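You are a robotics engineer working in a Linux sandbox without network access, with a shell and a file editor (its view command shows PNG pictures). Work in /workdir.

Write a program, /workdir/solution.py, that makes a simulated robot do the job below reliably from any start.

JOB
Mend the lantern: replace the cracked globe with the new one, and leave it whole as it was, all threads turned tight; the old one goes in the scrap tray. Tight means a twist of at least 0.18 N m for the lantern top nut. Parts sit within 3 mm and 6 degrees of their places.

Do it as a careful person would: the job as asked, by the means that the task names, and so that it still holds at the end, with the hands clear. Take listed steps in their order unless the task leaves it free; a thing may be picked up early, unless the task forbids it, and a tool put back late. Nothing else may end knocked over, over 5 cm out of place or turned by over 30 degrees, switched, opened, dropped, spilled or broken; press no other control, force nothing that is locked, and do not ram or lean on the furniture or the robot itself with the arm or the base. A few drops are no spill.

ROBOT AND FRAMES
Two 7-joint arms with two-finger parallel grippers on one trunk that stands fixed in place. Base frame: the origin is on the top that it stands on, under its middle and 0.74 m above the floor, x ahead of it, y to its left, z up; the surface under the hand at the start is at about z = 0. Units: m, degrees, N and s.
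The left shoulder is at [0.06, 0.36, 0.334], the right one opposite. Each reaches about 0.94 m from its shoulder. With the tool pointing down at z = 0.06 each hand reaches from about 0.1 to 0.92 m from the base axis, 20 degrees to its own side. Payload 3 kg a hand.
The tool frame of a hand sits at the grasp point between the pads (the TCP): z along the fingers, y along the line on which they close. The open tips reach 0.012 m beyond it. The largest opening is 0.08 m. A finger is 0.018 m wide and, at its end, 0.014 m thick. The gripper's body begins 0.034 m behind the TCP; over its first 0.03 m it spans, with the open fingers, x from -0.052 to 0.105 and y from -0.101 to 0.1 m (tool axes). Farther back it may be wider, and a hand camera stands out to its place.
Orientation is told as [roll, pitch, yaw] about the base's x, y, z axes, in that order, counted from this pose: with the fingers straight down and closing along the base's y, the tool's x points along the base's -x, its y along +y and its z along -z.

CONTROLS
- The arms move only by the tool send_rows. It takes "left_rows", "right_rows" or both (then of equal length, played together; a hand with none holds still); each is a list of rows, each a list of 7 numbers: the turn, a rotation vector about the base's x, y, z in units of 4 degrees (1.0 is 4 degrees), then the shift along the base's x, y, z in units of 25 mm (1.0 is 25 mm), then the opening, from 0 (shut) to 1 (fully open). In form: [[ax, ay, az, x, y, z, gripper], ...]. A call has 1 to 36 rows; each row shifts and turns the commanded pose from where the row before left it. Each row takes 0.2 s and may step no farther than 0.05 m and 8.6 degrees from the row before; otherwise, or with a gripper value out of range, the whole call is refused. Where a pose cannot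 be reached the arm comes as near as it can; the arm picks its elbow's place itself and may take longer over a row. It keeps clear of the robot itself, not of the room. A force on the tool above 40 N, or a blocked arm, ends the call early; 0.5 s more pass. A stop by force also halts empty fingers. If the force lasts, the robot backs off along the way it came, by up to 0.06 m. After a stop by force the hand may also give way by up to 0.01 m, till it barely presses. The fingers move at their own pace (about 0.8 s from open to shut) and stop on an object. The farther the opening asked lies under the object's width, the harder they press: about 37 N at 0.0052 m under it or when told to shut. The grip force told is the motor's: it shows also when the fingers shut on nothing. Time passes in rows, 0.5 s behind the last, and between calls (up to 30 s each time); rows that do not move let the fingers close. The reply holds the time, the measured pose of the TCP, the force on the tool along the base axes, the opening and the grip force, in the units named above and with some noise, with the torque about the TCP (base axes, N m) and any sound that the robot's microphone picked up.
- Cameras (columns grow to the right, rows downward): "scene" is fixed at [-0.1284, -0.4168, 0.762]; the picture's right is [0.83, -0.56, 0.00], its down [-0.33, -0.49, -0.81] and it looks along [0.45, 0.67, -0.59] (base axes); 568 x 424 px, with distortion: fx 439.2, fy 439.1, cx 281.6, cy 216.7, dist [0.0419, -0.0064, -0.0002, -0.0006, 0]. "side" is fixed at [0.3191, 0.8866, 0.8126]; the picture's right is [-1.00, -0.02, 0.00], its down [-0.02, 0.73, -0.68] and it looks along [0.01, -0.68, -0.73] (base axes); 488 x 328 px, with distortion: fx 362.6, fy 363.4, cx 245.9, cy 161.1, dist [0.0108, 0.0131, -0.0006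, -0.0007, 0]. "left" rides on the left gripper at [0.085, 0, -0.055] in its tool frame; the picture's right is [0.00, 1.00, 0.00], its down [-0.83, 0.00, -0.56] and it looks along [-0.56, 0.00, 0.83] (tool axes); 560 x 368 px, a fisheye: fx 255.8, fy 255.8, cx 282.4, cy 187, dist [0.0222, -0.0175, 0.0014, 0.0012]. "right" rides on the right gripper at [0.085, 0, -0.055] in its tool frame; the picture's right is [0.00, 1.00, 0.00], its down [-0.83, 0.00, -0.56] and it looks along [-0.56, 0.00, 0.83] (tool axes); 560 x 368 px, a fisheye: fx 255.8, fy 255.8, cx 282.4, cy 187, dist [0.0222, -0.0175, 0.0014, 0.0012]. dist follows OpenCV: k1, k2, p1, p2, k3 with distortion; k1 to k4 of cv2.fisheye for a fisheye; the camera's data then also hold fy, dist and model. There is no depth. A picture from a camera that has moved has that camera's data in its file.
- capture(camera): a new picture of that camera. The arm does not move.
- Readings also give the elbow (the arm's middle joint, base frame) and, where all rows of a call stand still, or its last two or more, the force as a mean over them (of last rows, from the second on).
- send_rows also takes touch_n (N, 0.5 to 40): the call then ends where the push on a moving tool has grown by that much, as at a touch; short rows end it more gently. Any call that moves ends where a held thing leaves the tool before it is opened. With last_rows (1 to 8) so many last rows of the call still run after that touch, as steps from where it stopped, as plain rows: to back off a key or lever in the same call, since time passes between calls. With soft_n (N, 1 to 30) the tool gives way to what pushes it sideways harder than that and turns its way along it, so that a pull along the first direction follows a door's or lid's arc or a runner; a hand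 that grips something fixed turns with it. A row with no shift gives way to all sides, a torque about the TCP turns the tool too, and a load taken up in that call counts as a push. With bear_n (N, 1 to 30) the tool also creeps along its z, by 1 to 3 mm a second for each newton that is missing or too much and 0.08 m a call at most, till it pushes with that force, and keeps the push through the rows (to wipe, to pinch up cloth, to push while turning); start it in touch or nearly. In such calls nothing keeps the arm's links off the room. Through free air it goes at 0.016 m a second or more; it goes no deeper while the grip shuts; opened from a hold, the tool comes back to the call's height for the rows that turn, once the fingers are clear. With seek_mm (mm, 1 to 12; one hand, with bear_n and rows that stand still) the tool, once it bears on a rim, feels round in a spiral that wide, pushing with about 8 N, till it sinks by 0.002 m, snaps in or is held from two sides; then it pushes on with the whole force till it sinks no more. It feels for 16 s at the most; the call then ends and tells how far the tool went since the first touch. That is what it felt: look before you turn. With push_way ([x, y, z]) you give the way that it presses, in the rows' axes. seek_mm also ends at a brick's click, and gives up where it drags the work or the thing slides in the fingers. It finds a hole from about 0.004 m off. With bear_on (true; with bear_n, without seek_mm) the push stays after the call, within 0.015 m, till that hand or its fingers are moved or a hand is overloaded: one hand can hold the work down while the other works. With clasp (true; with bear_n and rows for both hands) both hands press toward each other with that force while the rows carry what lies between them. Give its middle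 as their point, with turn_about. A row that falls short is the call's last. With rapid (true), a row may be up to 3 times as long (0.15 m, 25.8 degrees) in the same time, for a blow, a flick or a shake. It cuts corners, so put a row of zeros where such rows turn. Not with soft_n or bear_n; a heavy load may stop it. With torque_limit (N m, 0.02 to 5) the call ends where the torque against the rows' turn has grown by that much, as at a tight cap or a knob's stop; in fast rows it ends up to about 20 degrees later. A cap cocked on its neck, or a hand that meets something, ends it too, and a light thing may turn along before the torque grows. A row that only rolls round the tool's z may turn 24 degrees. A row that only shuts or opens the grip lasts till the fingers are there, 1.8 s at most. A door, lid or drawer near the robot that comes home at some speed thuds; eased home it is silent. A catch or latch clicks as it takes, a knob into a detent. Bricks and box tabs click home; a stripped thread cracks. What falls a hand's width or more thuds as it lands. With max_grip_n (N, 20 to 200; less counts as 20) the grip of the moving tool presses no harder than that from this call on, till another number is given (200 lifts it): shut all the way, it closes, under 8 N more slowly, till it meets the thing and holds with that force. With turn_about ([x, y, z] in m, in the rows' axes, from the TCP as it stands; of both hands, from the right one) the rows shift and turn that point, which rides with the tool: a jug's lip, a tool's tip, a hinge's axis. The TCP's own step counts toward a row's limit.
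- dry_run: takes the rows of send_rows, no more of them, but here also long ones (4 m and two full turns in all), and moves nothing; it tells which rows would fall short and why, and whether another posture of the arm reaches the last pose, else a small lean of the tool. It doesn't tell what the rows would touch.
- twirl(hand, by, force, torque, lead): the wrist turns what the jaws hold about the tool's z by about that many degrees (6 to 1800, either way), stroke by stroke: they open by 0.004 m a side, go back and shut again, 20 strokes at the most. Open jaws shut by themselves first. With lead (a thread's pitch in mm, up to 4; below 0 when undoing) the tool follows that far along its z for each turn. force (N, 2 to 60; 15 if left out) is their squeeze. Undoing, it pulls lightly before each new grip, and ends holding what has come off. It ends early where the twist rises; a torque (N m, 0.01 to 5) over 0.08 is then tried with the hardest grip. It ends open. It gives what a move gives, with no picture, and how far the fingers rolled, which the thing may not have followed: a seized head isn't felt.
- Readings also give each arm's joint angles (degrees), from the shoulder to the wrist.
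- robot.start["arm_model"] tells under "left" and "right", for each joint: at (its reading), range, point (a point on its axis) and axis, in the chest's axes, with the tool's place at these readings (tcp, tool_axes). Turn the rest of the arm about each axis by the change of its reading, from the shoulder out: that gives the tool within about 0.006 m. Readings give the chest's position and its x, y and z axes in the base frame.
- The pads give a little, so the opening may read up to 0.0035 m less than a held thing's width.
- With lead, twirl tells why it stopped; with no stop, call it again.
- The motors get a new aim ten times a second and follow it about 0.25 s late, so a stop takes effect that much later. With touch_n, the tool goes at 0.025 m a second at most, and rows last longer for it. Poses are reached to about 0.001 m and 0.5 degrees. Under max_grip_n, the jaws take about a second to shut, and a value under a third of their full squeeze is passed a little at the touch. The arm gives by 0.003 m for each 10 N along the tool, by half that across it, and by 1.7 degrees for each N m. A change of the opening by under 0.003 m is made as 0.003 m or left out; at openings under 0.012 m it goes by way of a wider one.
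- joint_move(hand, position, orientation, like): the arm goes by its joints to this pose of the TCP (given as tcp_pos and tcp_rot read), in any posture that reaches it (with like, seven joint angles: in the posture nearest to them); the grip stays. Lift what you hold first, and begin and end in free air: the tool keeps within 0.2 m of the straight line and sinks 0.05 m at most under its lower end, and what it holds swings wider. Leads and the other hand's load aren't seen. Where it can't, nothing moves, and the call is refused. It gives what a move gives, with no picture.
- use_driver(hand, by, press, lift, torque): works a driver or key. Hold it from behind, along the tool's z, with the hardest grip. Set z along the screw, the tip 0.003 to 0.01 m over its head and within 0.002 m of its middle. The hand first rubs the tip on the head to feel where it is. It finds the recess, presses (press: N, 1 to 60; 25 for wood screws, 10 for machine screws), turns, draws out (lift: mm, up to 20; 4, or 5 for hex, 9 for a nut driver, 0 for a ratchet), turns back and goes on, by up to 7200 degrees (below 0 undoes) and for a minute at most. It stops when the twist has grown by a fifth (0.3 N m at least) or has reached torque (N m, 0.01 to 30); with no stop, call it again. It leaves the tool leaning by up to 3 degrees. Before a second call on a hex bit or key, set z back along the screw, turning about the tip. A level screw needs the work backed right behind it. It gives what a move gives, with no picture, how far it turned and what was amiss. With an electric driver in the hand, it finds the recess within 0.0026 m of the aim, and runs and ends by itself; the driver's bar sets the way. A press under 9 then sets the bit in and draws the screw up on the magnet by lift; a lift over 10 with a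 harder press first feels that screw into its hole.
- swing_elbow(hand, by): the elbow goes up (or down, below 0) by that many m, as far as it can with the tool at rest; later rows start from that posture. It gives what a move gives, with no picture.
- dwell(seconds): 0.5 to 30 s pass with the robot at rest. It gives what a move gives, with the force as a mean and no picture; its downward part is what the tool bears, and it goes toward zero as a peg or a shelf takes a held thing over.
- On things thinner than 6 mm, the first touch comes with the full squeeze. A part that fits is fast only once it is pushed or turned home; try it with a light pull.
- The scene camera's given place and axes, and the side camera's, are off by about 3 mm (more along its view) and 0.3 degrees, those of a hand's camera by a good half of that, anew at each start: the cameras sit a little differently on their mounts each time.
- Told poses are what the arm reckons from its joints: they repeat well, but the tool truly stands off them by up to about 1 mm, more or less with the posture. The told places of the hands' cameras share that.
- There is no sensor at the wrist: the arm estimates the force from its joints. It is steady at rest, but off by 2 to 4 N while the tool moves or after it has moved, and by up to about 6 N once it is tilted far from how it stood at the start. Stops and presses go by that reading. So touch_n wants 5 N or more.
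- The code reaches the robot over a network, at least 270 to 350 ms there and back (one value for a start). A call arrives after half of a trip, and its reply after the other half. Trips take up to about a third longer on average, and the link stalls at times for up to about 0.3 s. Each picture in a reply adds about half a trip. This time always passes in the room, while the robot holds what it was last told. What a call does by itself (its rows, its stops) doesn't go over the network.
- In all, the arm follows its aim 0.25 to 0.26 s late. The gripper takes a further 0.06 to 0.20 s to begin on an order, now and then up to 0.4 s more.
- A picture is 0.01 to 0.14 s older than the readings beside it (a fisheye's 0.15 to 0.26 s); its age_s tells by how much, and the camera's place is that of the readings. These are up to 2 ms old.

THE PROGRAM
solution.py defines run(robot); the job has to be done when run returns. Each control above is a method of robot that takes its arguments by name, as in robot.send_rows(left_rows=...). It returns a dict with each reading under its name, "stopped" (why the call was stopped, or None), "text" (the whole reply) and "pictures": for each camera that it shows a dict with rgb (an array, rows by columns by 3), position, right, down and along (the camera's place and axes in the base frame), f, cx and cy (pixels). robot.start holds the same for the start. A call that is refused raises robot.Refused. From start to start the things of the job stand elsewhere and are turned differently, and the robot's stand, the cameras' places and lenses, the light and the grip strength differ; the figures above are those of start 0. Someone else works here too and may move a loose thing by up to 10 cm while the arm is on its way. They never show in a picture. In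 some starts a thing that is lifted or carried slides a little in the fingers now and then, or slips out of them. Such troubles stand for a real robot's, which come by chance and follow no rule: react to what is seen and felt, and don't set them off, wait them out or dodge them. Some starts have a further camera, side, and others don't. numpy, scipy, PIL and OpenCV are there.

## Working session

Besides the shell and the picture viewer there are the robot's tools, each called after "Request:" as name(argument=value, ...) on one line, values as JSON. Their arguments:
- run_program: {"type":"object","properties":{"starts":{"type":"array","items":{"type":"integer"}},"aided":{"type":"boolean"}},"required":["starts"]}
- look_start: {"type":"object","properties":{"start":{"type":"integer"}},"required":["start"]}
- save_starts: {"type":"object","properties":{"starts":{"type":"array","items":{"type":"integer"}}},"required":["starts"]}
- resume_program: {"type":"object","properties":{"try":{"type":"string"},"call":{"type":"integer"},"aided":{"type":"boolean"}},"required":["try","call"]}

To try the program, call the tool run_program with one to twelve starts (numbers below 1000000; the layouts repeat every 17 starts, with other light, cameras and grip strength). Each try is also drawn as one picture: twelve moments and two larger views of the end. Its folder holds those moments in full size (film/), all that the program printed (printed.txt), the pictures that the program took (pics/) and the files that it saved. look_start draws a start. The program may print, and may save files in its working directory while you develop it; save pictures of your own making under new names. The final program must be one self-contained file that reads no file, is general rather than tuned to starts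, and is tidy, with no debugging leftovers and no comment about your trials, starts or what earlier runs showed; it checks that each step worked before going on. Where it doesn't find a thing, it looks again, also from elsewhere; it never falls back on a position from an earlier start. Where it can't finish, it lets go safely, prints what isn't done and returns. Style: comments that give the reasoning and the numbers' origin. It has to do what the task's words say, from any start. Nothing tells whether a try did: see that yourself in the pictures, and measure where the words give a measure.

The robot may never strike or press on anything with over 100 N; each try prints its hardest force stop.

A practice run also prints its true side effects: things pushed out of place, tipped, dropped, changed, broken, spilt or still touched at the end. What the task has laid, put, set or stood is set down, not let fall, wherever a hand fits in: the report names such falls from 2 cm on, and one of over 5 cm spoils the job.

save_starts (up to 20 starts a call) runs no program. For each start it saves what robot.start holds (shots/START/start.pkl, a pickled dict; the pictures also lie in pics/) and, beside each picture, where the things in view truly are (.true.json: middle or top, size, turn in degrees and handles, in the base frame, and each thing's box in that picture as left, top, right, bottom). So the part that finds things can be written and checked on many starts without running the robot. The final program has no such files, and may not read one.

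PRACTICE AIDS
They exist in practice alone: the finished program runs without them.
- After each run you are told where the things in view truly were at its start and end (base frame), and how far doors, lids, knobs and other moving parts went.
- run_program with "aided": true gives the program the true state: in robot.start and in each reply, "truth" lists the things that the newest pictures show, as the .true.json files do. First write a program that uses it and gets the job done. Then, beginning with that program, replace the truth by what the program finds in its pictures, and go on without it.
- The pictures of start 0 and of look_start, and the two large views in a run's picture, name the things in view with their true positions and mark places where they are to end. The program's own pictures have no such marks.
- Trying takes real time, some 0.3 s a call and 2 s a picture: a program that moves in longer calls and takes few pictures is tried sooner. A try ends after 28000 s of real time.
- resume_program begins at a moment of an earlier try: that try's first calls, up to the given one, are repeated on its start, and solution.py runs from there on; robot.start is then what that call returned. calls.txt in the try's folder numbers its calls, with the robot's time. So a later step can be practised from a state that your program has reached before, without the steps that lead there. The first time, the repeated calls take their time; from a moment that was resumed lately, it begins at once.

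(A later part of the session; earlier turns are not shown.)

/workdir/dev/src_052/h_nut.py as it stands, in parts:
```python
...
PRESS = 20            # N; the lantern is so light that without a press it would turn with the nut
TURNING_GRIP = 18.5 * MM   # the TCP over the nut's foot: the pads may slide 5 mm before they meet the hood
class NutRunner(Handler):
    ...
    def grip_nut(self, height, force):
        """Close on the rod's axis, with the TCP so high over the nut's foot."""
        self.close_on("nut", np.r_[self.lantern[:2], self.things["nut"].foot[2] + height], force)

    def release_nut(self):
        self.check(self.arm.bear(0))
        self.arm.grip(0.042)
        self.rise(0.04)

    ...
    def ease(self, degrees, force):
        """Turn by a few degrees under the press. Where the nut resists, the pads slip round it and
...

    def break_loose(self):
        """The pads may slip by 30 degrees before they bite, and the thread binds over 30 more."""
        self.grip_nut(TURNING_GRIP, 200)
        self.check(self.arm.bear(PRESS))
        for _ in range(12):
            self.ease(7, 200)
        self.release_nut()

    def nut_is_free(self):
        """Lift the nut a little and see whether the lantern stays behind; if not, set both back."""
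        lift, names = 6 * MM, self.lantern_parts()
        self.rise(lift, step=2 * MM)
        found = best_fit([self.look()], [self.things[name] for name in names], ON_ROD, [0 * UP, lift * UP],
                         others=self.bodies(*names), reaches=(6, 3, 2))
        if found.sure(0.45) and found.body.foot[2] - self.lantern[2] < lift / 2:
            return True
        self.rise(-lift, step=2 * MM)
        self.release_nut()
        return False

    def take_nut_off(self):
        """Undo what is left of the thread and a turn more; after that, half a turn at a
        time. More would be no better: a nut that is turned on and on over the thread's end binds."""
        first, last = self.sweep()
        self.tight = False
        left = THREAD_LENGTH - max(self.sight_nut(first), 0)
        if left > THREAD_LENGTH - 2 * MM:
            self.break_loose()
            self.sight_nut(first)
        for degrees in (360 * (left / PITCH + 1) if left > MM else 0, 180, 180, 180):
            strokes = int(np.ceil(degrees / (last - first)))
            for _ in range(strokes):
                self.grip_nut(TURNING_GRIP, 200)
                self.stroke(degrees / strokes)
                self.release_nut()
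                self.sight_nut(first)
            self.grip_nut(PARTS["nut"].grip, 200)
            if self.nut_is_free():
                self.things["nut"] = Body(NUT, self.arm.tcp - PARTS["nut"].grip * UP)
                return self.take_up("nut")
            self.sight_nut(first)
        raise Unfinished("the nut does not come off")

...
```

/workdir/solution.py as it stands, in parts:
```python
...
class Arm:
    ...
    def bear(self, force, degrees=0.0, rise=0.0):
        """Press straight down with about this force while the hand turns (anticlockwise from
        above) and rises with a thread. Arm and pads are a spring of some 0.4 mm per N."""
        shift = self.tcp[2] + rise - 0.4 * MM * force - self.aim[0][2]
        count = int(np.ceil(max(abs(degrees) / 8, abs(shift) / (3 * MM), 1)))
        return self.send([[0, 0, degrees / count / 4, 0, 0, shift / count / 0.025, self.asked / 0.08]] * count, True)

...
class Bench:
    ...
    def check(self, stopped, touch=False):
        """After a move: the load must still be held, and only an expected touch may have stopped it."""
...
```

```bash
cd /workdir; python3 - <<'EOF'
p='src/h_nut.py'; s=open(p).read()
old=s[s.index('    def break_loose(self):'):s.index('    def nut_is_free(self):')]
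new='''    def break_loose(self, degrees):
        """Ease the nut loose, by so many degrees at most; in a long stroke a binding nut could take the
        lantern along. The pads may slip by 30 degrees before they bite, and the thread binds over 30 more.
        After that, four readings average about 0.2 N m or more if it still binds, and half that or less if not."""
        self.grip_nut(TURNING_GRIP, 200)
        self.check(self.arm.bear(PRESS))
        twists = []
        for _ in range(int(degrees / 7)):
            self.ease(7, 200)
            twists.append(-self.arm.torque)
            if len(twists) >= 12 and np.mean(twists[-4:]) < 0.13:
                break
        self.release_nut()

'''
s=s.replace(old,new).replace('self.break_loose()','self.break_loose(min(last - first, 180))'); open(p,'w').write(s)
EOF
dev/build.sh && python3 dev/lint.py; cp solution.py dev/final_054.py; rm -rf dev/src_054; cp -r src dev/src_054; diff dev/final_052.py solution.py; awk 'length>120' solution.py
```

```text
1638,1639c1638,1641
<     def break_loose(self):
<         """The pads may slip by 30 degrees before they bite, and the thread binds over 30 more."""
---
>     def break_loose(self, degrees):
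>         """Ease the nut loose, by so many degrees at most; in a long stroke a binding nut could take the
>         lantern along. The pads may slip by 30 degrees before they bite, and the thread binds over 30 more.
>         After that, four readings average about 0.2 N m or more if it still binds, and half that or less if not."""
1642c1644,1645
<         for _ in range(12):
---
>         twists = []
>         for _ in range(int(degrees / 7)):
1643a1647,1649
>             twists.append(-self.arm.torque)
>             if len(twists) >= 12 and np.mean(twists[-4:]) < 0.13:
>                 break
1665c1671
<             self.break_loose()
---
>             self.break_loose(min(last - first, 180))
```

Request:
run_program(starts=[1084,1085,1086,1087,1088,1089,1090,1091,1092,1093,1097,1100])

```text
start 1084: the program ran to its end; ended at 1115 s after 719 calls; force stops 0; side effects: none; picture: runs/054_start1084/film.png
truly, at the start (base frame, m): gas lantern base middle [0.202, 0.092, 0.099], turned -93.0 degrees; new globe middle [0.295, 0.15, 0.035], turned -65.0 degrees; vent ring middle [0.202, 0.092, 0.152], turned -93.0 degrees; lantern hood middle [0.202, 0.092, 0.174], turned -93.0 degrees; lantern top nut middle [0.202, 0.092, 0.193], turned -93.0 degrees; cracked globe middle [0.202, 0.092, 0.112], turned -93.0 degrees; scrap tray top [0.352, -0.135, 0.004], turned 110.0 degrees; leaflet middle [0.561, 0.239, 0.133], turned -70.0 degrees
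truly, at the end (base frame, m): gas lantern base middle [0.208, 0.107, 0.099], turned -78.0 degrees; new globe middle [0.208, 0.106, 0.112], turned -69.0 degrees; vent ring middle [0.207, 0.107, 0.151], turned -77.0 degrees; lantern hood middle [0.207, 0.106, 0.174], turned -66.0 degrees; lantern top nut middle [0.208, 0.107, 0.193], turned 81.0 degrees; cracked globe middle [0.351, -0.135, 0.039], turned -95.0 degrees; scrap tray top [0.352, -0.135, 0.004], turned 110.0 degrees; scrap tray middle [0.352, -0.135, 0.015], turned 110.0 degrees; leaflet middle [0.561, 0.239, 0.133], turned -70.0 degrees
The nut is tight: it stood a twist of 0.26 and then of 0.38 N m.
Done: the lantern is whole with the new globe, and the old globe is in the tray.

start 1085: the program ran to its end; ended at 1332 s after 813 calls; force stops 0; side effects: none; picture: runs/054_start1085/film.png
truly, at the start (base frame, m): gas lantern base middle [0.236, 0.13, 0.099], turned -114.0 degrees; new globe middle [0.267, 0.216, 0.035], turned -122.0 degrees; vent ring middle [0.236, 0.13, 0.152], turned -114.0 degrees; lantern hood middle [0.236, 0.13, 0.174], turned -114.0 degrees; lantern top nut middle [0.236, 0.13, 0.193], turned -114.0 degrees; cracked globe middle [0.236, 0.13, 0.112], turned -114.0 degrees; scrap tray top [0.22, -0.21, 0.004], turned -90.0 degrees; leaflet middle [0.516, 0.277, 0.133], turned -98.0 degrees
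truly, at the end (base frame, m): gas lantern base middle [0.236, 0.131, 0.099], turned -113.0 degrees; new globe middle [0.236, 0.132, 0.112], turned -154.0 degrees; vent ring middle [0.236, 0.131, 0.151], turned -142.0 degrees; lantern hood middle [0.236, 0.131, 0.174], turned -85.0 degrees; lantern top nut middle [0.236, 0.131, 0.193], turned -113.0 degrees; cracked globe middle [0.216, -0.213, 0.039], turned -47.0 degrees; scrap tray top [0.22, -0.21, 0.004], turned -90.0 degrees; leaflet middle [0.516, 0.277, 0.133], turned -98.0 degrees; scrap tray middle [0.22, -0.21, 0.015], turned -90.0 degrees
The nut is tight: it stood a twist of 0.28 and then of 0.54 N m.
Done: the lantern is whole with the new globe, and the old globe is in the tray.

start 1086: the program ran to its end; ended at 1259 s after 855 calls; force stops 0; side effects: none; picture: runs/054_start1086/film.png
truly, at the start (base frame, m): gas lantern base middle [0.268, 0.079, 0.099], turned -134.0 degrees; new globe middle [0.382, 0.15, 0.035], turned -93.0 degrees; lantern hood middle [0.268, 0.079, 0.174], turned -134.0 degrees; lantern top nut middle [0.268, 0.079, 0.193], turned -134.0 degrees; cracked globe middle [0.268, 0.079, 0.112], turned -134.0 degrees; scrap tray top [0.316, -0.192, 0.004], turned -92.0 degrees; leaflet middle [0.651, 0.211, 0.133], turned -98.0 degrees; scrap tray middle [0.316, -0.192, 0.015], turned -92.0 degrees
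truly, at the end (base frame, m): gas lantern base middle [0.271, 0.092, 0.099], turned -130.0 degrees; new globe middle [0.271, 0.093, 0.112], turned -127.0 degrees; lantern hood middle [0.271, 0.093, 0.174], turned -131.0 degrees; lantern top nut middle [0.271, 0.092, 0.193], turned 114.0 degrees; cracked globe middle [0.316, -0.193, 0.039], turned -122.0 degrees; scrap tray top [0.316, -0.192, 0.004], turned -92.0 degrees; scrap tray middle [0.316, -0.192, 0.015], turned -92.0 degrees; leaflet middle [0.651, 0.211, 0.133], turned -98.0 degrees
Trying again: the ring slipped out of the fingers.
The nut is tight: it stood a twist of 0.40 and then of 0.33 N m.
Done: the lantern is whole with the new globe, and the old globe is in the tray.

start 1087: the program ran to its end; ended at 1172 s after 789 calls; force stops 0; side effects: none; picture: runs/054_start1087/film.png
truly, at the start (base frame, m): gas lantern base middle [0.319, 0.116, 0.099], turned -140.0 degrees; new globe middle [0.41, 0.209, 0.035], turned -98.0 degrees; lantern hood middle [0.319, 0.116, 0.174], turned -140.0 degrees; lantern top nut middle [0.319, 0.116, 0.193], turned -140.0 degrees; cracked globe middle [0.319, 0.116, 0.112], turned -140.0 degrees; scrap tray top [0.32, -0.21, 0.004], turned -90.0 degrees; scrap tray middle [0.32, -0.21, 0.015], turned -90.0 degrees
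truly, at the end (base frame, m): gas lantern base middle [0.324, 0.136, 0.099], turned -138.0 degrees; new globe middle [0.324, 0.136, 0.112], turned -124.0 degrees; lantern hood middle [0.323, 0.136, 0.174], turned -107.0 degrees; lantern top nut middle [0.324, 0.136, 0.193], turned -158.0 degrees; cracked globe middle [0.32, -0.21, 0.039], turned -138.0 degrees; scrap tray top [0.32, -0.21, 0.004], turned -90.0 degrees; leaflet middle [0.666, 0.193, 0.133], turned -92.0 degrees
The nut is tight: it stood a twist of 0.34 and then of 0.46 N m.
Done: the lantern is whole with the new globe, and the old globe is in the tray.

start 1088: the program ran to its end; ended at 1201 s after 767 calls; force stops 0; side effects: none; picture: runs/054_start1088/film.png
truly, at the start (base frame, m): gas lantern base middle [0.329, 0.187, 0.099], turned -11.0 degrees; new globe middle [0.209, 0.178, 0.035], turned -62.0 degrees; lantern hood middle [0.329, 0.187, 0.174], turned -11.0 degrees; lantern top nut middle [0.329, 0.187, 0.193], turned -11.0 degrees; cracked globe middle [0.329, 0.187, 0.112], turned -11.0 degrees; scrap tray top [0.27, -0.06, 0.004], turned -90.0 degrees; leaflet middle [0.567, 0.426, 0.133], turned -78.0 degrees
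truly, at the end (base frame, m): gas lantern base middle [0.339, 0.195, 0.099], turned -11.0 degrees; new globe middle [0.34, 0.195, 0.112], turned -82.0 degrees; lantern hood middle [0.339, 0.195, 0.174], turned -10.0 degrees; lantern top nut middle [0.339, 0.195, 0.193], turned 15.0 degrees; cracked globe middle [0.273, -0.06, 0.039], turned -102.0 degrees; scrap tray top [0.27, -0.06, 0.004], turned -90.0 degrees; leaflet middle [0.567, 0.426, 0.133], turned -78.0 degrees; scrap tray middle [0.27, -0.06, 0.015], turned -90.0 degrees
Trying again: the ring slipped out of the fingers.
The nut is tight: it stood a twist of 0.29 and then of 0.32 N m.
Done: the lantern is whole with the new globe, and the old globe is in the tray.

start 1089: the program ran to its end; ended at 1272 s after 798 calls; force stops 0; side effects: none; picture: runs/054_start1089/film.png
truly, at the start (base frame, m): gas lantern base middle [0.278, 0.078, 0.099], turned -42.0 degrees; new globe middle [0.123, 0.197, 0.035], turned -84.0 degrees; lantern hood middle [0.278, 0.078, 0.174], turned -42.0 degrees; lantern top nut middle [0.278, 0.078, 0.193], turned -42.0 degrees; cracked globe middle [0.278, 0.078, 0.112], turned -42.0 degrees; scrap tray top [0.27, -0.16, 0.004], turned -90.0 degrees; leaflet middle [0.607, 0.33, 0.133], turned -87.0 degrees
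truly, at the end (base frame, m): gas lantern base middle [0.292, 0.098, 0.099], turned -34.0 degrees; new globe middle [0.291, 0.098, 0.112], turned -119.0 degrees; vent ring middle [0.292, 0.099, 0.151], turned -79.0 degrees; lantern hood middle [0.292, 0.098, 0.174], turned -32.0 degrees; lantern top nut middle [0.292, 0.098, 0.193], turned -20.0 degrees; cracked globe middle [0.245, -0.135, 0.039], turned -25.0 degrees; scrap tray top [0.27, -0.16, 0.004], turned -90.0 degrees; scrap tray middle [0.27, -0.16, 0.015], turned -90.0 degrees; leaflet middle [0.607, 0.33, 0.133], turned -87.0 degrees
The nut is tight: it stood a twist of 0.34 and then of 0.43 N m.
Trying again: the old globe is not where it was.
Done: the lantern is whole with the new globe, and the old globe is in the tray.

start 1090: the program ran to its end; ended at 1368 s after 850 calls; force stops 0; side effects: none; picture: runs/054_start1090/film.png
truly, at the start (base frame, m): gas lantern base middle [0.207, 0.118, 0.099], turned -153.0 degrees; new globe middle [0.336, 0.104, 0.035], turned -125.0 degrees; lantern hood middle [0.207, 0.118, 0.174], turned -153.0 degrees; lantern top nut middle [0.207, 0.118, 0.193], turned -153.0 degrees; cracked globe middle [0.207, 0.118, 0.112], turned -153.0 degrees; scrap tray top [0.336, -0.091, 0.004], turned -63.0 degrees; leaflet middle [0.596, 0.244, 0.133], turned -94.0 degrees; scrap tray middle [0.336, -0.091, 0.015], turned -63.0 degrees
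truly, at the end (base frame, m): gas lantern base middle [0.216, 0.14, 0.099], turned -150.0 degrees; new globe middle [0.216, 0.14, 0.112], turned -123.0 degrees; lantern hood middle [0.217, 0.14, 0.174], turned -147.0 degrees; lantern top nut middle [0.216, 0.14, 0.193], turned -155.0 degrees; cracked globe middle [0.337, -0.092, 0.039], turned -167.0 degrees; scrap tray top [0.336, -0.091, 0.004], turned -63.0 degrees; scrap tray middle [0.336, -0.091, 0.015], turned -63.0 degrees; leaflet middle [0.596, 0.244, 0.133], turned -94.0 degrees
The nut is tight: it stood a twist of 0.26 and then of 0.58 N m.
Done: the lantern is whole with the new globe, and the old globe is in the tray.

start 1091: the program ran to its end; ended at 1109 s after 706 calls; force stops 0; side effects: none; picture: runs/054_start1091/film.png
truly, at the start (base frame, m): gas lantern base middle [0.378, 0.156, 0.099], turned -60.0 degrees; new globe middle [0.214, 0.275, 0.035], turned -71.0 degrees; lantern hood middle [0.378, 0.156, 0.174], turned -60.0 degrees; lantern top nut middle [0.378, 0.156, 0.193], turned -60.0 degrees; cracked globe middle [0.378, 0.156, 0.112], turned -60.0 degrees; scrap tray top [0.27, -0.06, 0.004], turned -90.0 degrees; leaflet middle [0.595, 0.45, 0.133], turned -95.0 degrees; leaflet middle [0.931, 0.15, 0.133], turned 90.0 degrees; potted parsley middle [0.629, -0.378, 0.121], turned -69.0 degrees
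truly, at the end (base frame, m): gas lantern base middle [0.39, 0.161, 0.099], turned -64.0 degrees; new globe middle [0.391, 0.161, 0.112], turned -7.0 degrees; vent ring middle [0.391, 0.161, 0.151], turned -84.0 degrees; lantern hood middle [0.391, 0.161, 0.174], turned -6.0 degrees; lantern top nut middle [0.39, 0.161, 0.193], turned -22.0 degrees; cracked globe middle [0.272, -0.061, 0.039], turned -58.0 degrees; scrap tray top [0.27, -0.06, 0.004], turned -90.0 degrees; scrap tray middle [0.27, -0.06, 0.015], turned -90.0 degrees; leaflet middle [0.595, 0.45, 0.133], turned -95.0 degrees
The nut is tight: it stood a twist of 0.27 and then of 0.41 N m.
Done: the lantern is whole with the new globe, and the old globe is in the tray.

start 1092: the program ran to its end; ended at 1431 s after 941 calls; force stops 0; side effects: none; picture: runs/054_start1092/film.png
truly, at the start (base frame, m): gas lantern base middle [0.275, 0.11, 0.099], turned -62.0 degrees; new globe middle [0.218, 0.18, 0.035], turned -88.0 degrees; lantern hood middle [0.275, 0.11, 0.174], turned -62.0 degrees; lantern top nut middle [0.275, 0.11, 0.193], turned -62.0 degrees; cracked globe middle [0.275, 0.11, 0.112], turned -62.0 degrees; scrap tray top [0.27, -0.16, 0.004], turned -90.0 degrees; leaflet middle [0.562, 0.245, 0.133], turned -77.0 degrees
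truly, at the end (base frame, m): gas lantern base middle [0.275, 0.116, 0.099], turned -62.0 degrees; new globe middle [0.275, 0.116, 0.112], turned -100.0 degrees; lantern hood middle [0.274, 0.115, 0.174], turned -46.0 degrees; lantern top nut middle [0.275, 0.116, 0.193], turned 18.0 degrees; cracked globe middle [0.273, -0.161, 0.039], turned -87.0 degrees; scrap tray top [0.27, -0.16, 0.004], turned -90.0 degrees; leaflet middle [0.562, 0.245, 0.133], turned -77.0 degrees; scrap tray middle [0.27, -0.16, 0.015], turned -90.0 degrees
Trying again: the ring slipped out of the fingers.
Trying again: the old globe slipped out of the fingers.
Trying again: the new globe is not where it was.
The nut is tight: it stood a twist of 0.33 and then of 0.41 N m.
Done: the lantern is whole with the new globe, and the old globe is in the tray.

start 1093: the program ran to its end; ended at 1211 s after 819 calls; force stops 0; side effects: none; picture: runs/054_start1093/film.png
truly, at the start (base frame, m): gas lantern base middle [0.548, 0.17, 0.099], turned 25.0 degrees; new globe middle [0.406, 0.009, 0.035], turned 64.0 degrees; vent ring middle [0.548, 0.17, 0.152], turned 25.0 degrees; lantern hood middle [0.548, 0.17, 0.174], turned 25.0 degrees; lantern top nut middle [0.548, 0.17, 0.193], turned 25.0 degrees; cracked globe middle [0.548, 0.17, 0.112], turned 25.0 degrees; scrap tray top [0.38, 0.31, 0.004], turned 90.0 degrees; scrap tray middle [0.38, 0.31, 0.015], turned 90.0 degrees
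truly, at the end (base frame, m): gas lantern base middle [0.561, 0.169, 0.099], turned 30.0 degrees; new globe middle [0.56, 0.169, 0.112], turned 115.0 degrees; vent ring middle [0.561, 0.169, 0.151], turned 35.0 degrees; lantern hood middle [0.561, 0.169, 0.174], turned 32.0 degrees; lantern top nut middle [0.561, 0.169, 0.193], turned -7.0 degrees; cracked globe middle [0.38, 0.298, 0.039], turned 69.0 degrees; scrap tray top [0.38, 0.31, 0.004], turned 90.0 degrees; scrap tray middle [0.38, 0.31, 0.015], turned 90.0 degrees
Trying again: the right hand finds no clear way to [0.38 0.3  0.06].
The nut is tight: it stood a twist of 0.32 and then of 0.50 N m.
Done: the lantern is whole with the new globe, and the old globe is in the tray.

start 1097: the program ran to its end; ended at 1391 s after 913 calls; force stops 0; side effects: none; picture: runs/054_start1097/film.png
truly, at the start (base frame, m): gas lantern base middle [0.273, 0.08, 0.099], turned -138.0 degrees; new globe middle [0.383, 0.065, 0.035], turned -108.0 degrees; lantern hood middle [0.273, 0.08, 0.174], turned -138.0 degrees; lantern top nut middle [0.273, 0.08, 0.193], turned -138.0 degrees; cracked globe middle [0.273, 0.08, 0.112], turned -138.0 degrees; scrap tray top [0.255, -0.147, 0.004], turned 62.0 degrees; leaflet middle [0.62, 0.203, 0.133], turned -104.0 degrees
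truly, at the end (base frame, m): gas lantern base middle [0.273, 0.083, 0.099], turned -137.0 degrees; new globe middle [0.253, -0.149, 0.039], turned -114.0 degrees; lantern hood middle [0.272, 0.083, 0.175], turned -139.0 degrees; lantern top nut middle [0.273, 0.083, 0.194], turned 180.0 degrees; cracked globe middle [0.273, 0.083, 0.112], turned -128.0 degrees; scrap tray top [0.255, -0.147, 0.004], turned 62.0 degrees; scrap tray middle [0.255, -0.147, 0.015], turned 62.0 degrees; leaflet middle [0.62, 0.203, 0.133], turned -104.0 degrees
Trying again: the old globe slipped out of the fingers.
Trying again: the new globe is not where it was.
Trying again: the ring slipped out of the fingers.
The nut is tight: it stood a twist of 0.27 and then of 0.28 N m.
Done: the lantern is whole with the new globe, and the old globe is in the tray.

start 1100: the program ran to its end; ended at 1390 s after 884 calls; force stops 0; side effects: none; picture: runs/054_start1100/film.png
truly, at the start (base frame, m): gas lantern base middle [0.194, 0.135, 0.099], turned -149.0 degrees; new globe middle [0.486, 0.175, 0.028], turned -11.0 degrees; vent ring middle [0.194, 0.135, 0.152], turned -150.0 degrees; lantern hood middle [0.194, 0.135, 0.175], turned -149.0 degrees; lantern top nut middle [0.194, 0.135, 0.193], turned -149.0 degrees; cracked globe middle [0.194, 0.135, 0.112], turned -150.0 degrees; scrap tray top [0.27, -0.16, 0.004], turned -90.0 degrees; leaflet middle [0.605, 0.242, 0.133], turned -81.0 degrees
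truly, at the end (base frame, m): gas lantern base middle [0.192, 0.141, 0.099], turned -146.0 degrees; new globe middle [0.191, 0.142, 0.112], turned 110.0 degrees; vent ring middle [0.192, 0.142, 0.151], turned -143.0 degrees; lantern hood middle [0.191, 0.142, 0.174], turned -146.0 degrees; lantern top nut middle [0.192, 0.141, 0.193], turned -80.0 degrees; cracked globe middle [0.273, -0.163, 0.039], turned -161.0 degrees; scrap tray top [0.27, -0.16, 0.004], turned -90.0 degrees; scrap tray middle [0.27, -0.16, 0.015], turned -90.0 degrees
Trying again: the nut slipped out of the fingers.
The nut is tight: it stood a twist of 0.30 and then of 0.41 N m.
Done: the lantern is whole with the new globe, and the old globe is in the tray.
```

```bash
cd /workdir; ls runs/054_start1097/pics | grep png | tr '\n' ' '; cat runs/054_start1097/printed.txt; cat src/c_search.py; sed -n 125,186p src/a_geo.py
```

```text
000_left.png 000_right.png 000_scene.png 000_side.png 005_left.png 014_right.png 019_right.png 024_right.png 029_right.png 036_right.png 043_right.png 049_right.png 055_right.png 060_right.png 065_right.png 074_right.png 085_right.png 114_right.png 137_right.png 167_right.png 194_right.png 220_right.png 247_right.png 275_right.png 302_right.png 319_right.png 345_right.png 350_right.png 351_right.png 367_right.png 372_right.png 385_right.png 389_right.png 402_right.png 408_right.png 414_right.png 418_right.png 429_right.png 435_right.png 443_right.png 447_right.png 465_right.png 473_right.png 481_right.png 485_right.png 492_right.png 496_right.png 500_right.png 504_right.png 510_right.png 514_right.png 523_right.png 528_right.png 537_right.png 541_right.png 546_right.png 550_right.png 556_right.png 566_right.png 570_right.png 574_right.png 578_right.png 587_right.png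 591_right.png 597_right.png 603_right.png 610_right.png 614_right.png 628_right.png 633_right.png 637_right.png 642_right.png 648_right.png 652_right.png 662_right.png 668_right.png 674_right.png 679_right.png 692_right.png 697_right.png 703_right.png 707_right.png 718_right.png 723_right.png 729_right.png 745_right.png 762_right.png 778_right.png 795_right.png 809_right.png 824_right.png 877_right.png 930_right.png 946_right.png 960_right.png 968_right.png 974_right.png Trying again: the old globe slipped out of the fingers.
Trying again: the new globe is not where it was.
Trying again: the ring slipped out of the fingers.
The nut is tight: it stood a twist of 0.27 and then of 0.28 N m.
Done: the lantern is whole with the new globe, and the old globe is in the tray.
def ramp(value, start, end):
    """0 at start, 1 at end, linear between."""
    return np.clip((value - start) / (end - start), 0, 1).astype(np.float32)


def colours(view):
    """Maps (0 to 1) of what each pixel looks like.

    Colours are taken as log(red/green) and log(blue/green) against the blue table in the same
    picture, which cancels shade, exposure and colour cast. The table scatters by about 0.03;
    teal lies near (-0.4, -0.15), yellow near (0.35, -1), grey near (0.2, -0.15), the sooty
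    globe near (0.4, -0.35) and glass seen through both walls near (0.07, -0.1).
    """
    if view.colours is None:
        logs = np.log(cv2.GaussianBlur(view.rgb, (0, 0), 1.0) + 4)
        red, blue, bright = logs[..., 0] - logs[..., 1], logs[..., 2] - logs[..., 1], logs[..., 1]
        top = np.stack(np.meshgrid(np.arange(0.1, 0.8, 0.01), np.arange(-0.5, 0.5, 0.01), [0.0]), -1)
        pixels = view.project(top.reshape(-1, 3))
        u, v = pixels[view.shows(pixels)].astype(int).T
        usual = np.column_stack([red[v, u], blue[v, u], bright[v, u]])
        usual = usual[(usual[:, 1] - usual[:, 0] > 0.15) & (usual[:, 0] > -0.45) & (usual[:, 1] > 0.02)]
        table = np.median(usual, 0) if len(usual) > 30 else (-0.2, 0.15, 4.8)
        red, blue, bright = red - table[0], blue - table[1], bright - table[2]
        # A pale line: bright against both sides, in whichever direction it runs.
        grey = np.log(view.rgb @ np.float32([0.5, 0.4, 0.1]) + 4)
        xx, yy, xy = (ndimage.gaussian_filter(grey, 1.2, order=o) for o in ((0, 2), (2, 0), (1, 1)))
        ridge = np.hypot((xx - yy) / 2, xy) - (xx + yy) / 2
        bluish = ramp(red, 0.14, 0.10) * ramp(red, -0.16, -0.12) * ramp(bright, -0.9, -0.6)
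        view.colours = {
            "table": bluish * ramp(np.abs(blue - 0.025), 0.10, 0.07) * ramp(red, 0.09, 0.06),
            "teal": ramp(red, -0.08, -0.16) * ramp(blue, -0.02, -0.07),
            "yellow": ramp(blue, -0.4, -0.55) * ramp(red, 0.05, 0.15) * ramp(red + 0.5 * blue, 0.25, 0.1),
            "grey": ramp(red, 0.08, 0.13) * ramp(red, 0.38, 0.3) * ramp(blue, -0.36, -0.28),
            "soot": ramp(red, 0.1, 0.2) * ramp(blue, -0.08, -0.15) * ramp(bright, 0.1, -0.15),
            "glass": bluish * ramp(blue, -0.03, -0.06) * ramp(bright, -0.1, 0.05),
            "tint": ramp(blue, 0.03, -0.12),
            "line": ramp(ridge, 0.004, 0.016) * cv2.erode(bluish, np.ones((3, 3))),
        }
    return view.colours


def tinted(view):
    """The view, showing only how much less blue than the table things are. A lying clear globe has streaks
    stronger than its outline, but here is one even patch, of 30 grey levels and with soft edges."""
    patchy = copy.copy(view)
    patchy.rgb, patchy.slopes, patchy.tolerance = np.dstack([45 * colours(view)["tint"]] * 3), None, 2.0
    return patchy


def clearest(views, name, body):
    """These views, in the form that shows a part's outline best."""
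    return [tinted(view) for view in views] if name == "new globe" and body.lying else views


class Plan:
    """A square grid on the table, for looking at pictures as if from straight above."""

    def __init__(self, centre=(0.4, 0.0), half=0.65, cell=2.5 * MM):
        steps = np.arange(-half, half + cell / 2, cell)
        self.cell = cell
        self.xy = np.stack(np.meshgrid(centre[0] + steps, centre[1] + steps, indexing="ij"), -1)

    def points(self, height):
        return np.concatenate([self.xy, np.full_like(self.xy[..., :1], height)], -1)

    def lay_out(self, view, cue, height):
        """The cue as it lies on the level plane at this height, and where that plane shows."""
        pixels = view.project(self.points(height))
        shown = view.shows(pixels)
        return sample(colours(view)[cue], pixels) * shown, shown.astype(np.float32)

    def ring_mean(self, image, inner, outer):
        """For each cell, the image's mean between two radii round it."""
        steps = np.arange(-int(outer / self.cell) - 1, int(outer / self.cell) + 2) * self.cell
        radius = np.hypot(*np.meshgrid(steps, steps))
        kernel = ramp(radius, outer + self.cell / 2, outer - self.cell / 2)
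        if inner > 0:
            kernel *= ramp(radius, inner - self.cell / 2, inner + self.cell / 2)
        return cv2.filter2D(image, -1, kernel / kernel.sum(), borderType=cv2.BORDER_CONSTANT)

    def score(self, views, pattern):
        """How well each cell matches a pattern of (cue, height, inner, outer radius, weight).

        The better half of the views that show a cell count, so a thing may be hidden in some.
        """
        scores = []
        for view in views:
            total, laid = 0.0, {}
            for cue, height, inner, outer, weight in pattern:
                if (cue, height) not in laid:
                    laid[cue, height] = self.lay_out(view, cue, height)
                total = total + weight * self.ring_mean(laid[cue, height][0], inner, outer)
            shown = np.min([shown for _, shown in laid.values()], 0)
            scores.append(np.where(shown > 0, total, -9.0))
        scores = -np.sort(-np.array(scores), 0)
        counted = np.maximum(((scores > -9).sum(0) + 1) // 2, 1)
        return np.take_along_axis(np.cumsum(scores, 0), counted[None] - 1, 0)[0] / counted

    def peaks(self, score, least, most=4):
        """The best places as (score, point on the table), at least 25 mm apart."""
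        score, found = score.copy(), []
        while len(found) < most and score.max() > least:
            cell = np.unravel_index(score.argmax(), score.shape)
            found.append((score[cell], np.r_[self.xy[cell], 0.0]))
            score[np.linalg.norm(self.xy - self.xy[cell], axis=-1) < 25 * MM] = -9
        return found


def find_tray(views):
    """The middle of the scrap tray (yellow, 150 x 130 mm, its rim 30 mm high), or None. At the
    rim's height every view shows it whole, with some outer wall added on the near side; what
    most views agree on is the rim's rectangle."""
    plan = Plan()
    laid = [plan.lay_out(view, "yellow", 0.03) for view in views]
    agreed = sum(image for image, _ in laid) > 0.55 * np.maximum(sum(shown for _, shown in laid), 1)
    labels, count = ndimage.label(ndimage.binary_fill_holes(ndimage.binary_opening(agreed, iterations=2)))
    best, least = None, 0.05
    for label in range(1, count + 1):
        (x, y), sides, _ = cv2.minAreaRect(plan.xy[labels == label].astype(np.float32))
        misfit = abs(max(sides) - 0.15) + abs(min(sides) - 0.13)
        if misfit < least:
            best, least = np.array([x, y, 0.0]), misfit
    return best


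class Room:
    """Where the space over the table is free, by carving: whatever a camera sees the bare
    table through is empty, and the rest, up to TALLEST, counts as solid."""

    CELL = 0.0125
    TALLEST = 0.28   # the leaflet, the tallest thing on the table, is 0.265 m high

    def __init__(self):
        self.corner = np.array([-0.2, -0.75, 2 * MM])
        shape = (96, 121, 32)
        self.points = self.corner + self.CELL * np.stack(np.indices(shape), -1)
        self.solid = self.points[..., 2] < self.TALLEST
        self.gaps = None

    def carve(self, view):
        table = cv2.erode(colours(view)["table"], np.ones((3, 3)))
        points = self.points[self.solid]
        pixels = view.project(points)
        empty = view.shows(pixels) & (sample(table, pixels) > 0.8)
        empty[empty] = ~view.behind_hand(points[empty])
        self.solid[self.solid] = ~empty
        self.gaps = None

    def forget(self, middle, radius):
        """Clear the column over a thing that is kept track of by itself."""
        self.solid[np.linalg.norm(self.points[..., :2] - middle[:2], axis=-1) < radius] = False
        self.gaps = None

    def gap(self, points):
        """The distance from these points to anything solid."""
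        if self.gaps is None:
            # Things stand on the table and overhang their foot by 45 degrees and 50 mm at
            # most (a plant's leaves); what floats beyond is only space that no picture covered.
            standing = self.solid & ndimage.binary_dilation(self.solid[..., 0], iterations=4)[..., None]
            for layer in range(1, standing.shape[2]):
                standing[..., layer] &= ndimage.binary_dilation(standing[..., layer - 1], np.ones((3, 3)))
            self.gaps = (ndimage.distance_transform_edt(~standing) - 0.5) * self.CELL
        cells = np.moveaxis((points - self.corner) / self.CELL, -1, 0)
        above = np.maximum(points[..., 2] - self.points[0, 0, -1, 2], 0)
        return ndimage.map_coordinates(self.gaps, cells, order=1, mode="nearest") + above
        r, z = self.cylindrical(points)
        heights = np.union1d(self.shape.z, np.arange(0, self.shape.height, 3 * MM))
        beside = np.maximum(r[..., None] - self.shape.radius_at(heights), 0)
        return np.hypot(beside, z[..., None] - heights).min(-1)

    def hull(self):
        """Points round the body's outer profile."""
        a = np.linspace(0, 2 * np.pi, 10, False)
        rings = [np.column_stack([r * np.cos(a), r * np.sin(a), 0 * a + z]) for r, z in zip(self.shape.r, self.shape.z)]
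        return self.foot + np.concatenate(rings) @ axes_along(self.axis).T


# The parts' sizes, measured in close pictures taken with the hand camera from many sides.
NUT = Shape([(12.85, 0), (12.85, 12.6), (12, 13)], walls=[(13, 1, 12)],
            rims=[(12.85, 0.1), (13, 12.6), (4.4, 13)])
HOOD = Shape([(43.9, 0), (43.9, 2.1), (15.9, 11), (15.9, 24.4), (15, 25)], walls=[(16, 13, 24)],
             rims=[(43.9, 2.1), (15.9, 11), (16.1, 24.4), (3.45, 25.1)])
RING = Shape([(24.5, 0), (24.5, 6), (29, 6), (29, 9), (22, 9), (22, 21)], walls=[(22, 10, 20)],
             rims=[(29, 9.2), (22, 21.2), (3.4, 21.2)])
UPTURNED_RING = Shape([(22, 0), (22, 12), (29, 12), (29, 15), (24, 15), (24, 21)], rims=[(29, 15), (24, 21)])
NEW_GLOBE = Shape([(28, 0), (28, 70)], lines=[(26.9, 70.2)], bore=25.5, clear=True)
OLD_GLOBE = Shape([(28, 0), (28, 70)], rims=[(28, 70), (25.7, 70)], walls=[(28, 8, 68)], bore=25.5)
LYING_GLOBE = Shape([(28, 0), (28, 70)], rims=[(28, 0), (28, 70)], walls=[(28, 4, 66)], bore=25.5)   # either one
SOLID_GLOBE = Shape([(30, 0), (30, 70)])   # for what a globe hides, with a margin
BASE = Shape([(60.5, 0), (60.5, 34.4), (50.5, 47.5), (13, 56), (13, 73), (34.3, 73), (34.3, 83), (3, 83), (3, 197)],
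             rims=[(60.6, 34.4), (50.5, 47.6), (34.4, 83.2), (31.1, 83)], walls=[(3, 150, 195)])
TRAY = Shape([(100, 0), (100, 30)], clear=True)   # the circle round it; it hides nothing
ROD_TOP = BASE.height
TRAY_FLOOR = 4 * MM
THREAD_LENGTH = 6 * MM   # how far over its seat the nut rests before its thread has taken


class Part:
    """A part of the lantern: its shape, the height of its foot in the whole lantern, and how it
    is held: the TCP's height over its foot and its width there (all mm), the hand's slant
    (degrees) and the most that the fingers may squeeze (N; 200 is no limit)."""

    def __init__(self, shape, seat, grip, width, slant=0.0, force=200):
        self.shape, self.seat, self.grip, self.width = shape, seat * MM, grip * MM, width * MM
        self.slant, self.force = slant, force


# The fingertips, 12 mm beyond the TCP, stay some 2 mm over whatever lies under them. The ring is
# held a little higher, or the rod would meet the palm. The rod stands 50 mm out of a globe, so
# a globe is held at a slant that lets the rod pass the palm, and, being glass, gently.
PARTS = {
    "nut": Part(NUT, 187, 13.7, 25),
    "hood": Part(HOOD, 162, 25.2, 32),
    "ring": Part(RING, 141, 24.5, 44),
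    "old globe": Part(OLD_GLOBE, 77, 58, 56, slant=45, force=20),
    "new globe": Part(NEW_GLOBE, 77, 58, 56, slant=45, force=20),
}
UPTURNED = Part(UPTURNED_RING, 141, 20, 58)   # a ring that has fallen on its head is held by its flange
MENDED = ["new globe", "ring", "hood", "nut"]   # bottom to top, as the leaflet lists them


def resting(name, place, heading=None):
    """A part on the level support at this place: upright, or a globe on its side along a heading."""
    if heading is None:
        return Body(PARTS[name].shape, place)
    axis = level(heading)
    return Body(LYING_GLOBE, place + LYING_GLOBE.radius * UP - LYING_GLOBE.height / 2 * axis, axis)
```

View /workdir/runs/054_start1097/film.png

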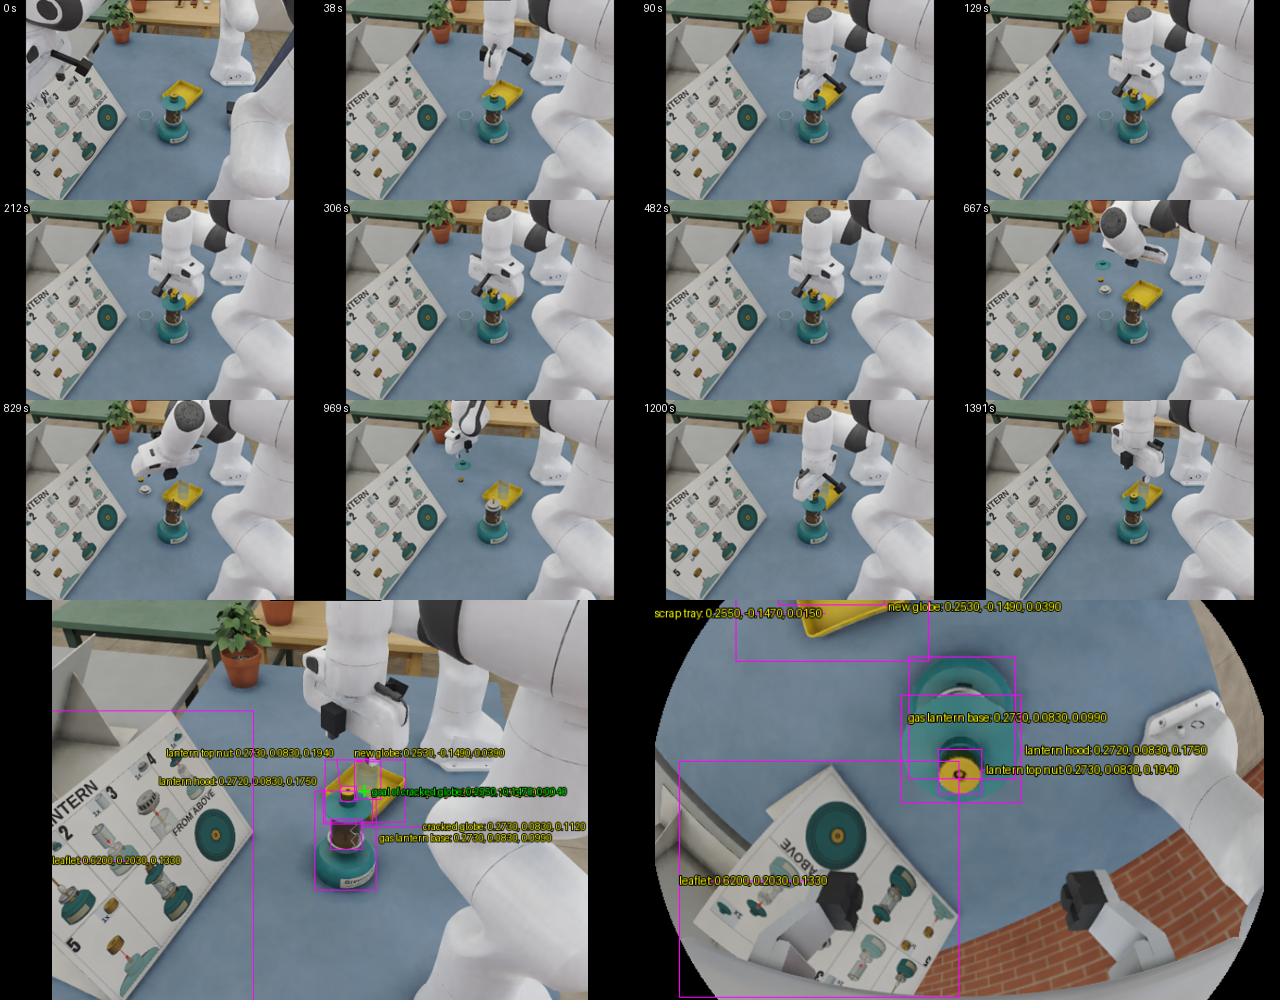

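```bash
cd /workdir; python3 - <<'EOF'
import cv2,glob,numpy as np
fs=[f for f in sorted(glob.glob('runs/054_start1097/pics/*right.png')) if 443<=int(f.split('/')[-1][:3])<=591]
ims=[]
for f in fs:
    im=cv2.resize(cv2.imread(f),(392,258)); cv2.putText(im,f.split('/')[-1][:3],(3,20),0,0.7,(0,0,255),2); ims.append(im)
while len(ims)%4: ims.append(ims[0]*0)
cv2.imwrite('dev/b.png',np.vstack([np.hstack(ims[i:i+4]) for i in range(0,len(ims),4)]))
EOF
cat src/b_vision.py | sed -n 70,265p
```

```text
                          (10.5 * MM, side * (half + 17 * MM), 13.5 * MM)))
            boxes.append(((-12 * MM, side * (half + 6 * MM), -34 * MM),
                          (12 * MM, side * (half + 30 * MM), -2 * MM)))
        hidden = np.zeros(points.shape[:-1], bool)
        for corners in boxes:
            a, b = ((np.array(corner) - eye) / way for corner in corners)
            enter, leave = np.minimum(a, b).max(-1), np.maximum(a, b).min(-1)
            hidden |= (enter < leave) & (enter < 1) & (leave > 0)
        return hidden

    def visible(self, points, bodies=()):
        """Which points are in the picture and hidden neither by the hand nor by these bodies."""
        seen = self.shows(self.project(points)) & ~self.behind_hand(points)
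        way = self.pose()[0] - points
        steps = (0.7 + 150 * np.linspace(0, 1, 60) ** 2) * MM
        sight = points[:, None] + steps[:, None] * way[:, None]
        for body in bodies:
            if not body.shape.clear:
                r, z = body.cylindrical(sight)
                seen &= ~((r < body.shape.radius_at(z) - 0.15 * MM) & (r > body.shape.bore)).any(1)
        return seen


def sample(image, pixels, how=cv2.INTER_LINEAR):
    """The image's values at an array of pixels."""
    flat = pixels.reshape(-1, 2).astype(np.float32)
    count = len(flat)
    flat = np.concatenate([flat, np.zeros((1000 - count % 1000, 2), np.float32)]).reshape(-1, 1000, 2)
    values = cv2.remap(image, flat, None, how, borderMode=cv2.BORDER_REPLICATE)
    return values.reshape((-1,) + image.shape[2:])[:count].reshape(pixels.shape[:-1] + image.shape[2:])


def outline_points(view, body, bodies=(), spacing=3.0):
    """Points on the body's visible edges, about `spacing` pixels apart: their places, the
    edges' directions, and for pale lines their width in pixels (0 for plain edges)."""
    shape, axes = body.shape, axes_along(body.axis)
    eye = (view.pose()[0] - body.foot) @ axes
    per_metre = view.focal[0] / np.linalg.norm(eye - [0, 0, shape.height / 2])
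    points, ways, widths = [], [], []
    circles = [(r, z, 0.0) for r, z in shape.rims] + [(r, z, 2.4 * MM * per_metre) for r, z in shape.lines]
    for r, z, width in circles:
        a = np.linspace(0, 2 * np.pi, int(np.clip(2 * np.pi * r * per_metre / spacing, 12, 120)), False)
        points.append(np.column_stack([r * np.cos(a), r * np.sin(a), np.full_like(a, z)]))
        ways.append(np.column_stack([-np.sin(a), np.cos(a), 0 * a]))
        widths.append(np.full_like(a, width))
    aside = np.hypot(eye[0], eye[1])
    for r, low, high in shape.walls:
        if aside > 1.5 * r:
            length = (high - low) * per_metre * aside / np.linalg.norm(eye - [0, 0, high])
            z = np.linspace(low, high, int(np.clip(length / spacing, 2, 40)))
            for a in np.arctan2(eye[1], eye[0]) + np.arccos(r / aside) * np.array([-1, 1]):
                points.append(np.column_stack([0 * z + r * np.cos(a), 0 * z + r * np.sin(a), z]))
                ways.append(np.tile(UP, (len(z), 1)))
                widths.append(0 * z)
    points = body.foot + np.concatenate(points) @ axes.T
    seen = view.visible(points, [body, *bodies])
    return points[seen], (np.concatenate(ways) @ axes.T)[seen], np.concatenate(widths)[seen]


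def in_picture(view, points, ways):
    """The pixels of points on an edge, and the edge's directions in the picture."""
    pixels = view.project(points)
    along = view.project(points + 0.1 * MM * ways) - pixels
    return pixels, along / np.maximum(np.linalg.norm(along, axis=1, keepdims=True), 1e-9)


def find_edges(view, points, ways, widths, reach):
    """Search across each expected edge, `reach` pixels to either side.

    Gives the pixels found, the directions searched in, and the contrast there (grey levels).
    """
    pixels, along = in_picture(view, points, ways)
    across = along[:, ::-1] * [-1, 1]
    step = 0.5
    offsets = np.arange(-reach - 6, reach + 6.1, step)
    line = pixels[:, None] + offsets[:, None] * across[:, None]
    profile = sum(sample(view.rgb, line + s * along[:, None], cv2.INTER_CUBIC) for s in (-1, 0, 1)) / 3
    # Both filters are scaled so that a sharp step or line gives about its own contrast.
    response = 4 * np.linalg.norm(ndimage.gaussian_filter1d(profile, 0.7 / step, 1, order=1), axis=2)
    for width in np.unique(widths[widths > 0]):
        sigma = max(0.9, 0.45 * width) / step
        ridge = -ndimage.gaussian_filter1d(profile[widths == width] @ [0.5, 0.4, 0.1], sigma, 1, order=2)
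        response[widths == width] = 3 * sigma ** 2 * np.maximum(ridge, 0)
    peaks = np.zeros_like(response)
    inner = response[:, 1:-1]
    peaks[:, 1:-1] = inner * ((inner >= response[:, :-2]) & (inner > response[:, 2:]))
    # A near edge is preferred to a stronger one farther off.
    worth = np.sqrt(peaks) * np.exp(-(offsets / reach) ** 2) * (np.abs(offsets) <= reach)
    best = np.clip(worth.argmax(1), 1, len(offsets) - 2)
    index = np.arange(len(points))
    before, top, after = (response[index, best + i] for i in (-1, 0, 1))
    between = np.clip(0.5 * (before - after) / np.minimum(before - 2 * top + after, -1e-6), -0.5, 0.5)
    found = pixels + (offsets[best] + step * between)[:, None] * across
    return found, across, top * (worth[index, best] > 0)


class Fit:
    """What a fit gave: the bodies, the share of their visible edges found in place, how many
    edge points there were, and the pose's standard deviations."""

    def __init__(self, bodies, share, count, spread):
        self.bodies, self.body = bodies, bodies[0]
        self.share, self.count, self.spread = share, count, spread

    @property
    def weight(self):
        """The evidence for it: among clutter a wrong fit finds some 40 % of its edges by chance."""
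        return (self.share - 0.4) * np.sqrt(self.count) * (self.count > 30)

    def sure(self, share=0.55):
        return self.share > share and self.count > 30


def fit(views, bodies, slack, frame=np.eye(3), others=(), reaches=(8, 4, 2.5, 2), mount=None):
    """Move the bodies, as one, until their edges lie on those in the views.

    slack: how far they may shift along (m) and turn about (radians) the frame's axes, as
    standard deviations. With a mount given, the camera's error is solved for as well.
    """
    # The task gives the mount's error as about 1.6 mm (more along the view) and 0.17 degrees.
    camera_slack = [2 * MM, 2 * MM, 3 * MM, 0.004, 0.004, 0.004] if mount else [0] * 6
    slack = np.r_[slack, camera_slack].astype(float)
    free = np.flatnonzero(slack > 0)
    pivot = bodies[0].middle
    total = np.r_[np.zeros(6), mount.error if mount else np.zeros(6)]

    def moved(points, change):
        return pivot + frame @ change[:3] + (points - pivot) @ turn(frame @ change[3:6]).T

    for reach in reaches:
        edges = []
        for view in views:
            parts = [outline_points(view, body, [*bodies, *others]) for body in bodies]
            points, ways, widths = (np.concatenate(x) for x in zip(*parts))
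            if len(points):
                edges.append((view, points, *find_edges(view, points, ways, widths, reach)))
        if not edges:
            return Fit(bodies, 0.0, 0, slack)

        def misses(change):
            return np.concatenate([((view.project(moved(points, change), change[6:]) - found) * across).sum(1)
                                   for view, points, found, across, _ in edges])

        contrast = np.concatenate([edge[4] for edge in edges])
        trust = np.clip((contrast - 3) / 9, 0, 1)   # grain alone gives some 3 grey levels
        change = np.zeros(12)
        miss = misses(change)
        slopes = np.column_stack([(misses(1e-5 * np.eye(12)[i]) - miss) / 1e-5 for i in free])
        for scale in reach * np.array([0.8, 0.5, 0.35, 0.25, 0.25]):
            # Neighbouring points err alike, so each counts as good to 0.7 px only.
            weight = trust / (1 + ((miss + slopes @ change[free]) / scale) ** 2) ** 2 / 0.7 ** 2
            normal = slopes.T @ (weight[:, None] * slopes) + np.diag(slack[free] ** -2.0)
            change[free] = -np.linalg.solve(normal, slopes.T @ (weight * miss) + total[free] / slack[free] ** 2)
        miss = miss + slopes @ change[free]
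        bodies = [Body(b.shape, moved(b.foot, change), turn(frame @ change[3:6]) @ b.axis) for b in bodies]
        pivot = bodies[0].middle
        total += change
        if mount:
            mount.error = total[6:].copy()
    spread = np.zeros(12)
    spread[free] = np.sqrt(np.diag(np.linalg.inv(normal)))
    return Fit(bodies, np.mean((np.abs(miss) < views[0].tolerance) & (contrast > 6)), len(miss), spread)


def best_fit(views, bodies, slack, shifts, **options):
    """An edge can settle on its neighbour's, so the fit is begun from several places, until
    one finds 70 % of the edges (a right fit finds 60 to 95 %, a wrong one under 40 %)."""
    best = None
    for shift in shifts:
        found = fit(views, [body.shifted(shift) for body in bodies], slack, **options)
        if best is None or found.share > best.share:
            best = found
        if best.share > 0.7:
            break
    return best


def scan(views, body, others=()):
    """Slide a body over the table, up to 36 mm each way, to where most of its outline lies on edges
    that run the right way. Gives that share and the body there, as a start for a fit."""
    steps = np.arange(-12, 13) * 3 * MM
    shifts = np.stack(np.meshgrid(steps, steps, [0.0]), -1).reshape(-1, 3)
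    votes = [np.zeros((len(shifts), 20))]   # so that a handful of points cannot win
    for view in views:
        if view.slopes is None:
            u, v = (ndimage.gaussian_filter(view.rgb, (0.8, 0.8, 0), order=o) for o in ((0, 1, 0), (1, 0, 0)))
            view.slopes = cv2.GaussianBlur(np.dstack([(u * u - v * v).sum(2), (2 * u * v).sum(2)]), (0, 0), 1.0)
        points, ways, _ = outline_points(view, body, others, spacing=5.0)
        if len(points):
            x, y = in_picture(view, points, ways)[1].T
            slopes = sample(view.slopes, view.project(points + shifts[:, None]))
            across = slopes[..., 0] * (y * y - x * x) - slopes[..., 1] * 2 * x * y
            votes.append(np.sqrt(np.clip(across / 16, 0, 1)))   # full marks at 4 grey levels per pixel
    shares = np.hstack(votes).mean(1)
    return shares.max(), body.shifted(shifts[shares.argmax()])
```

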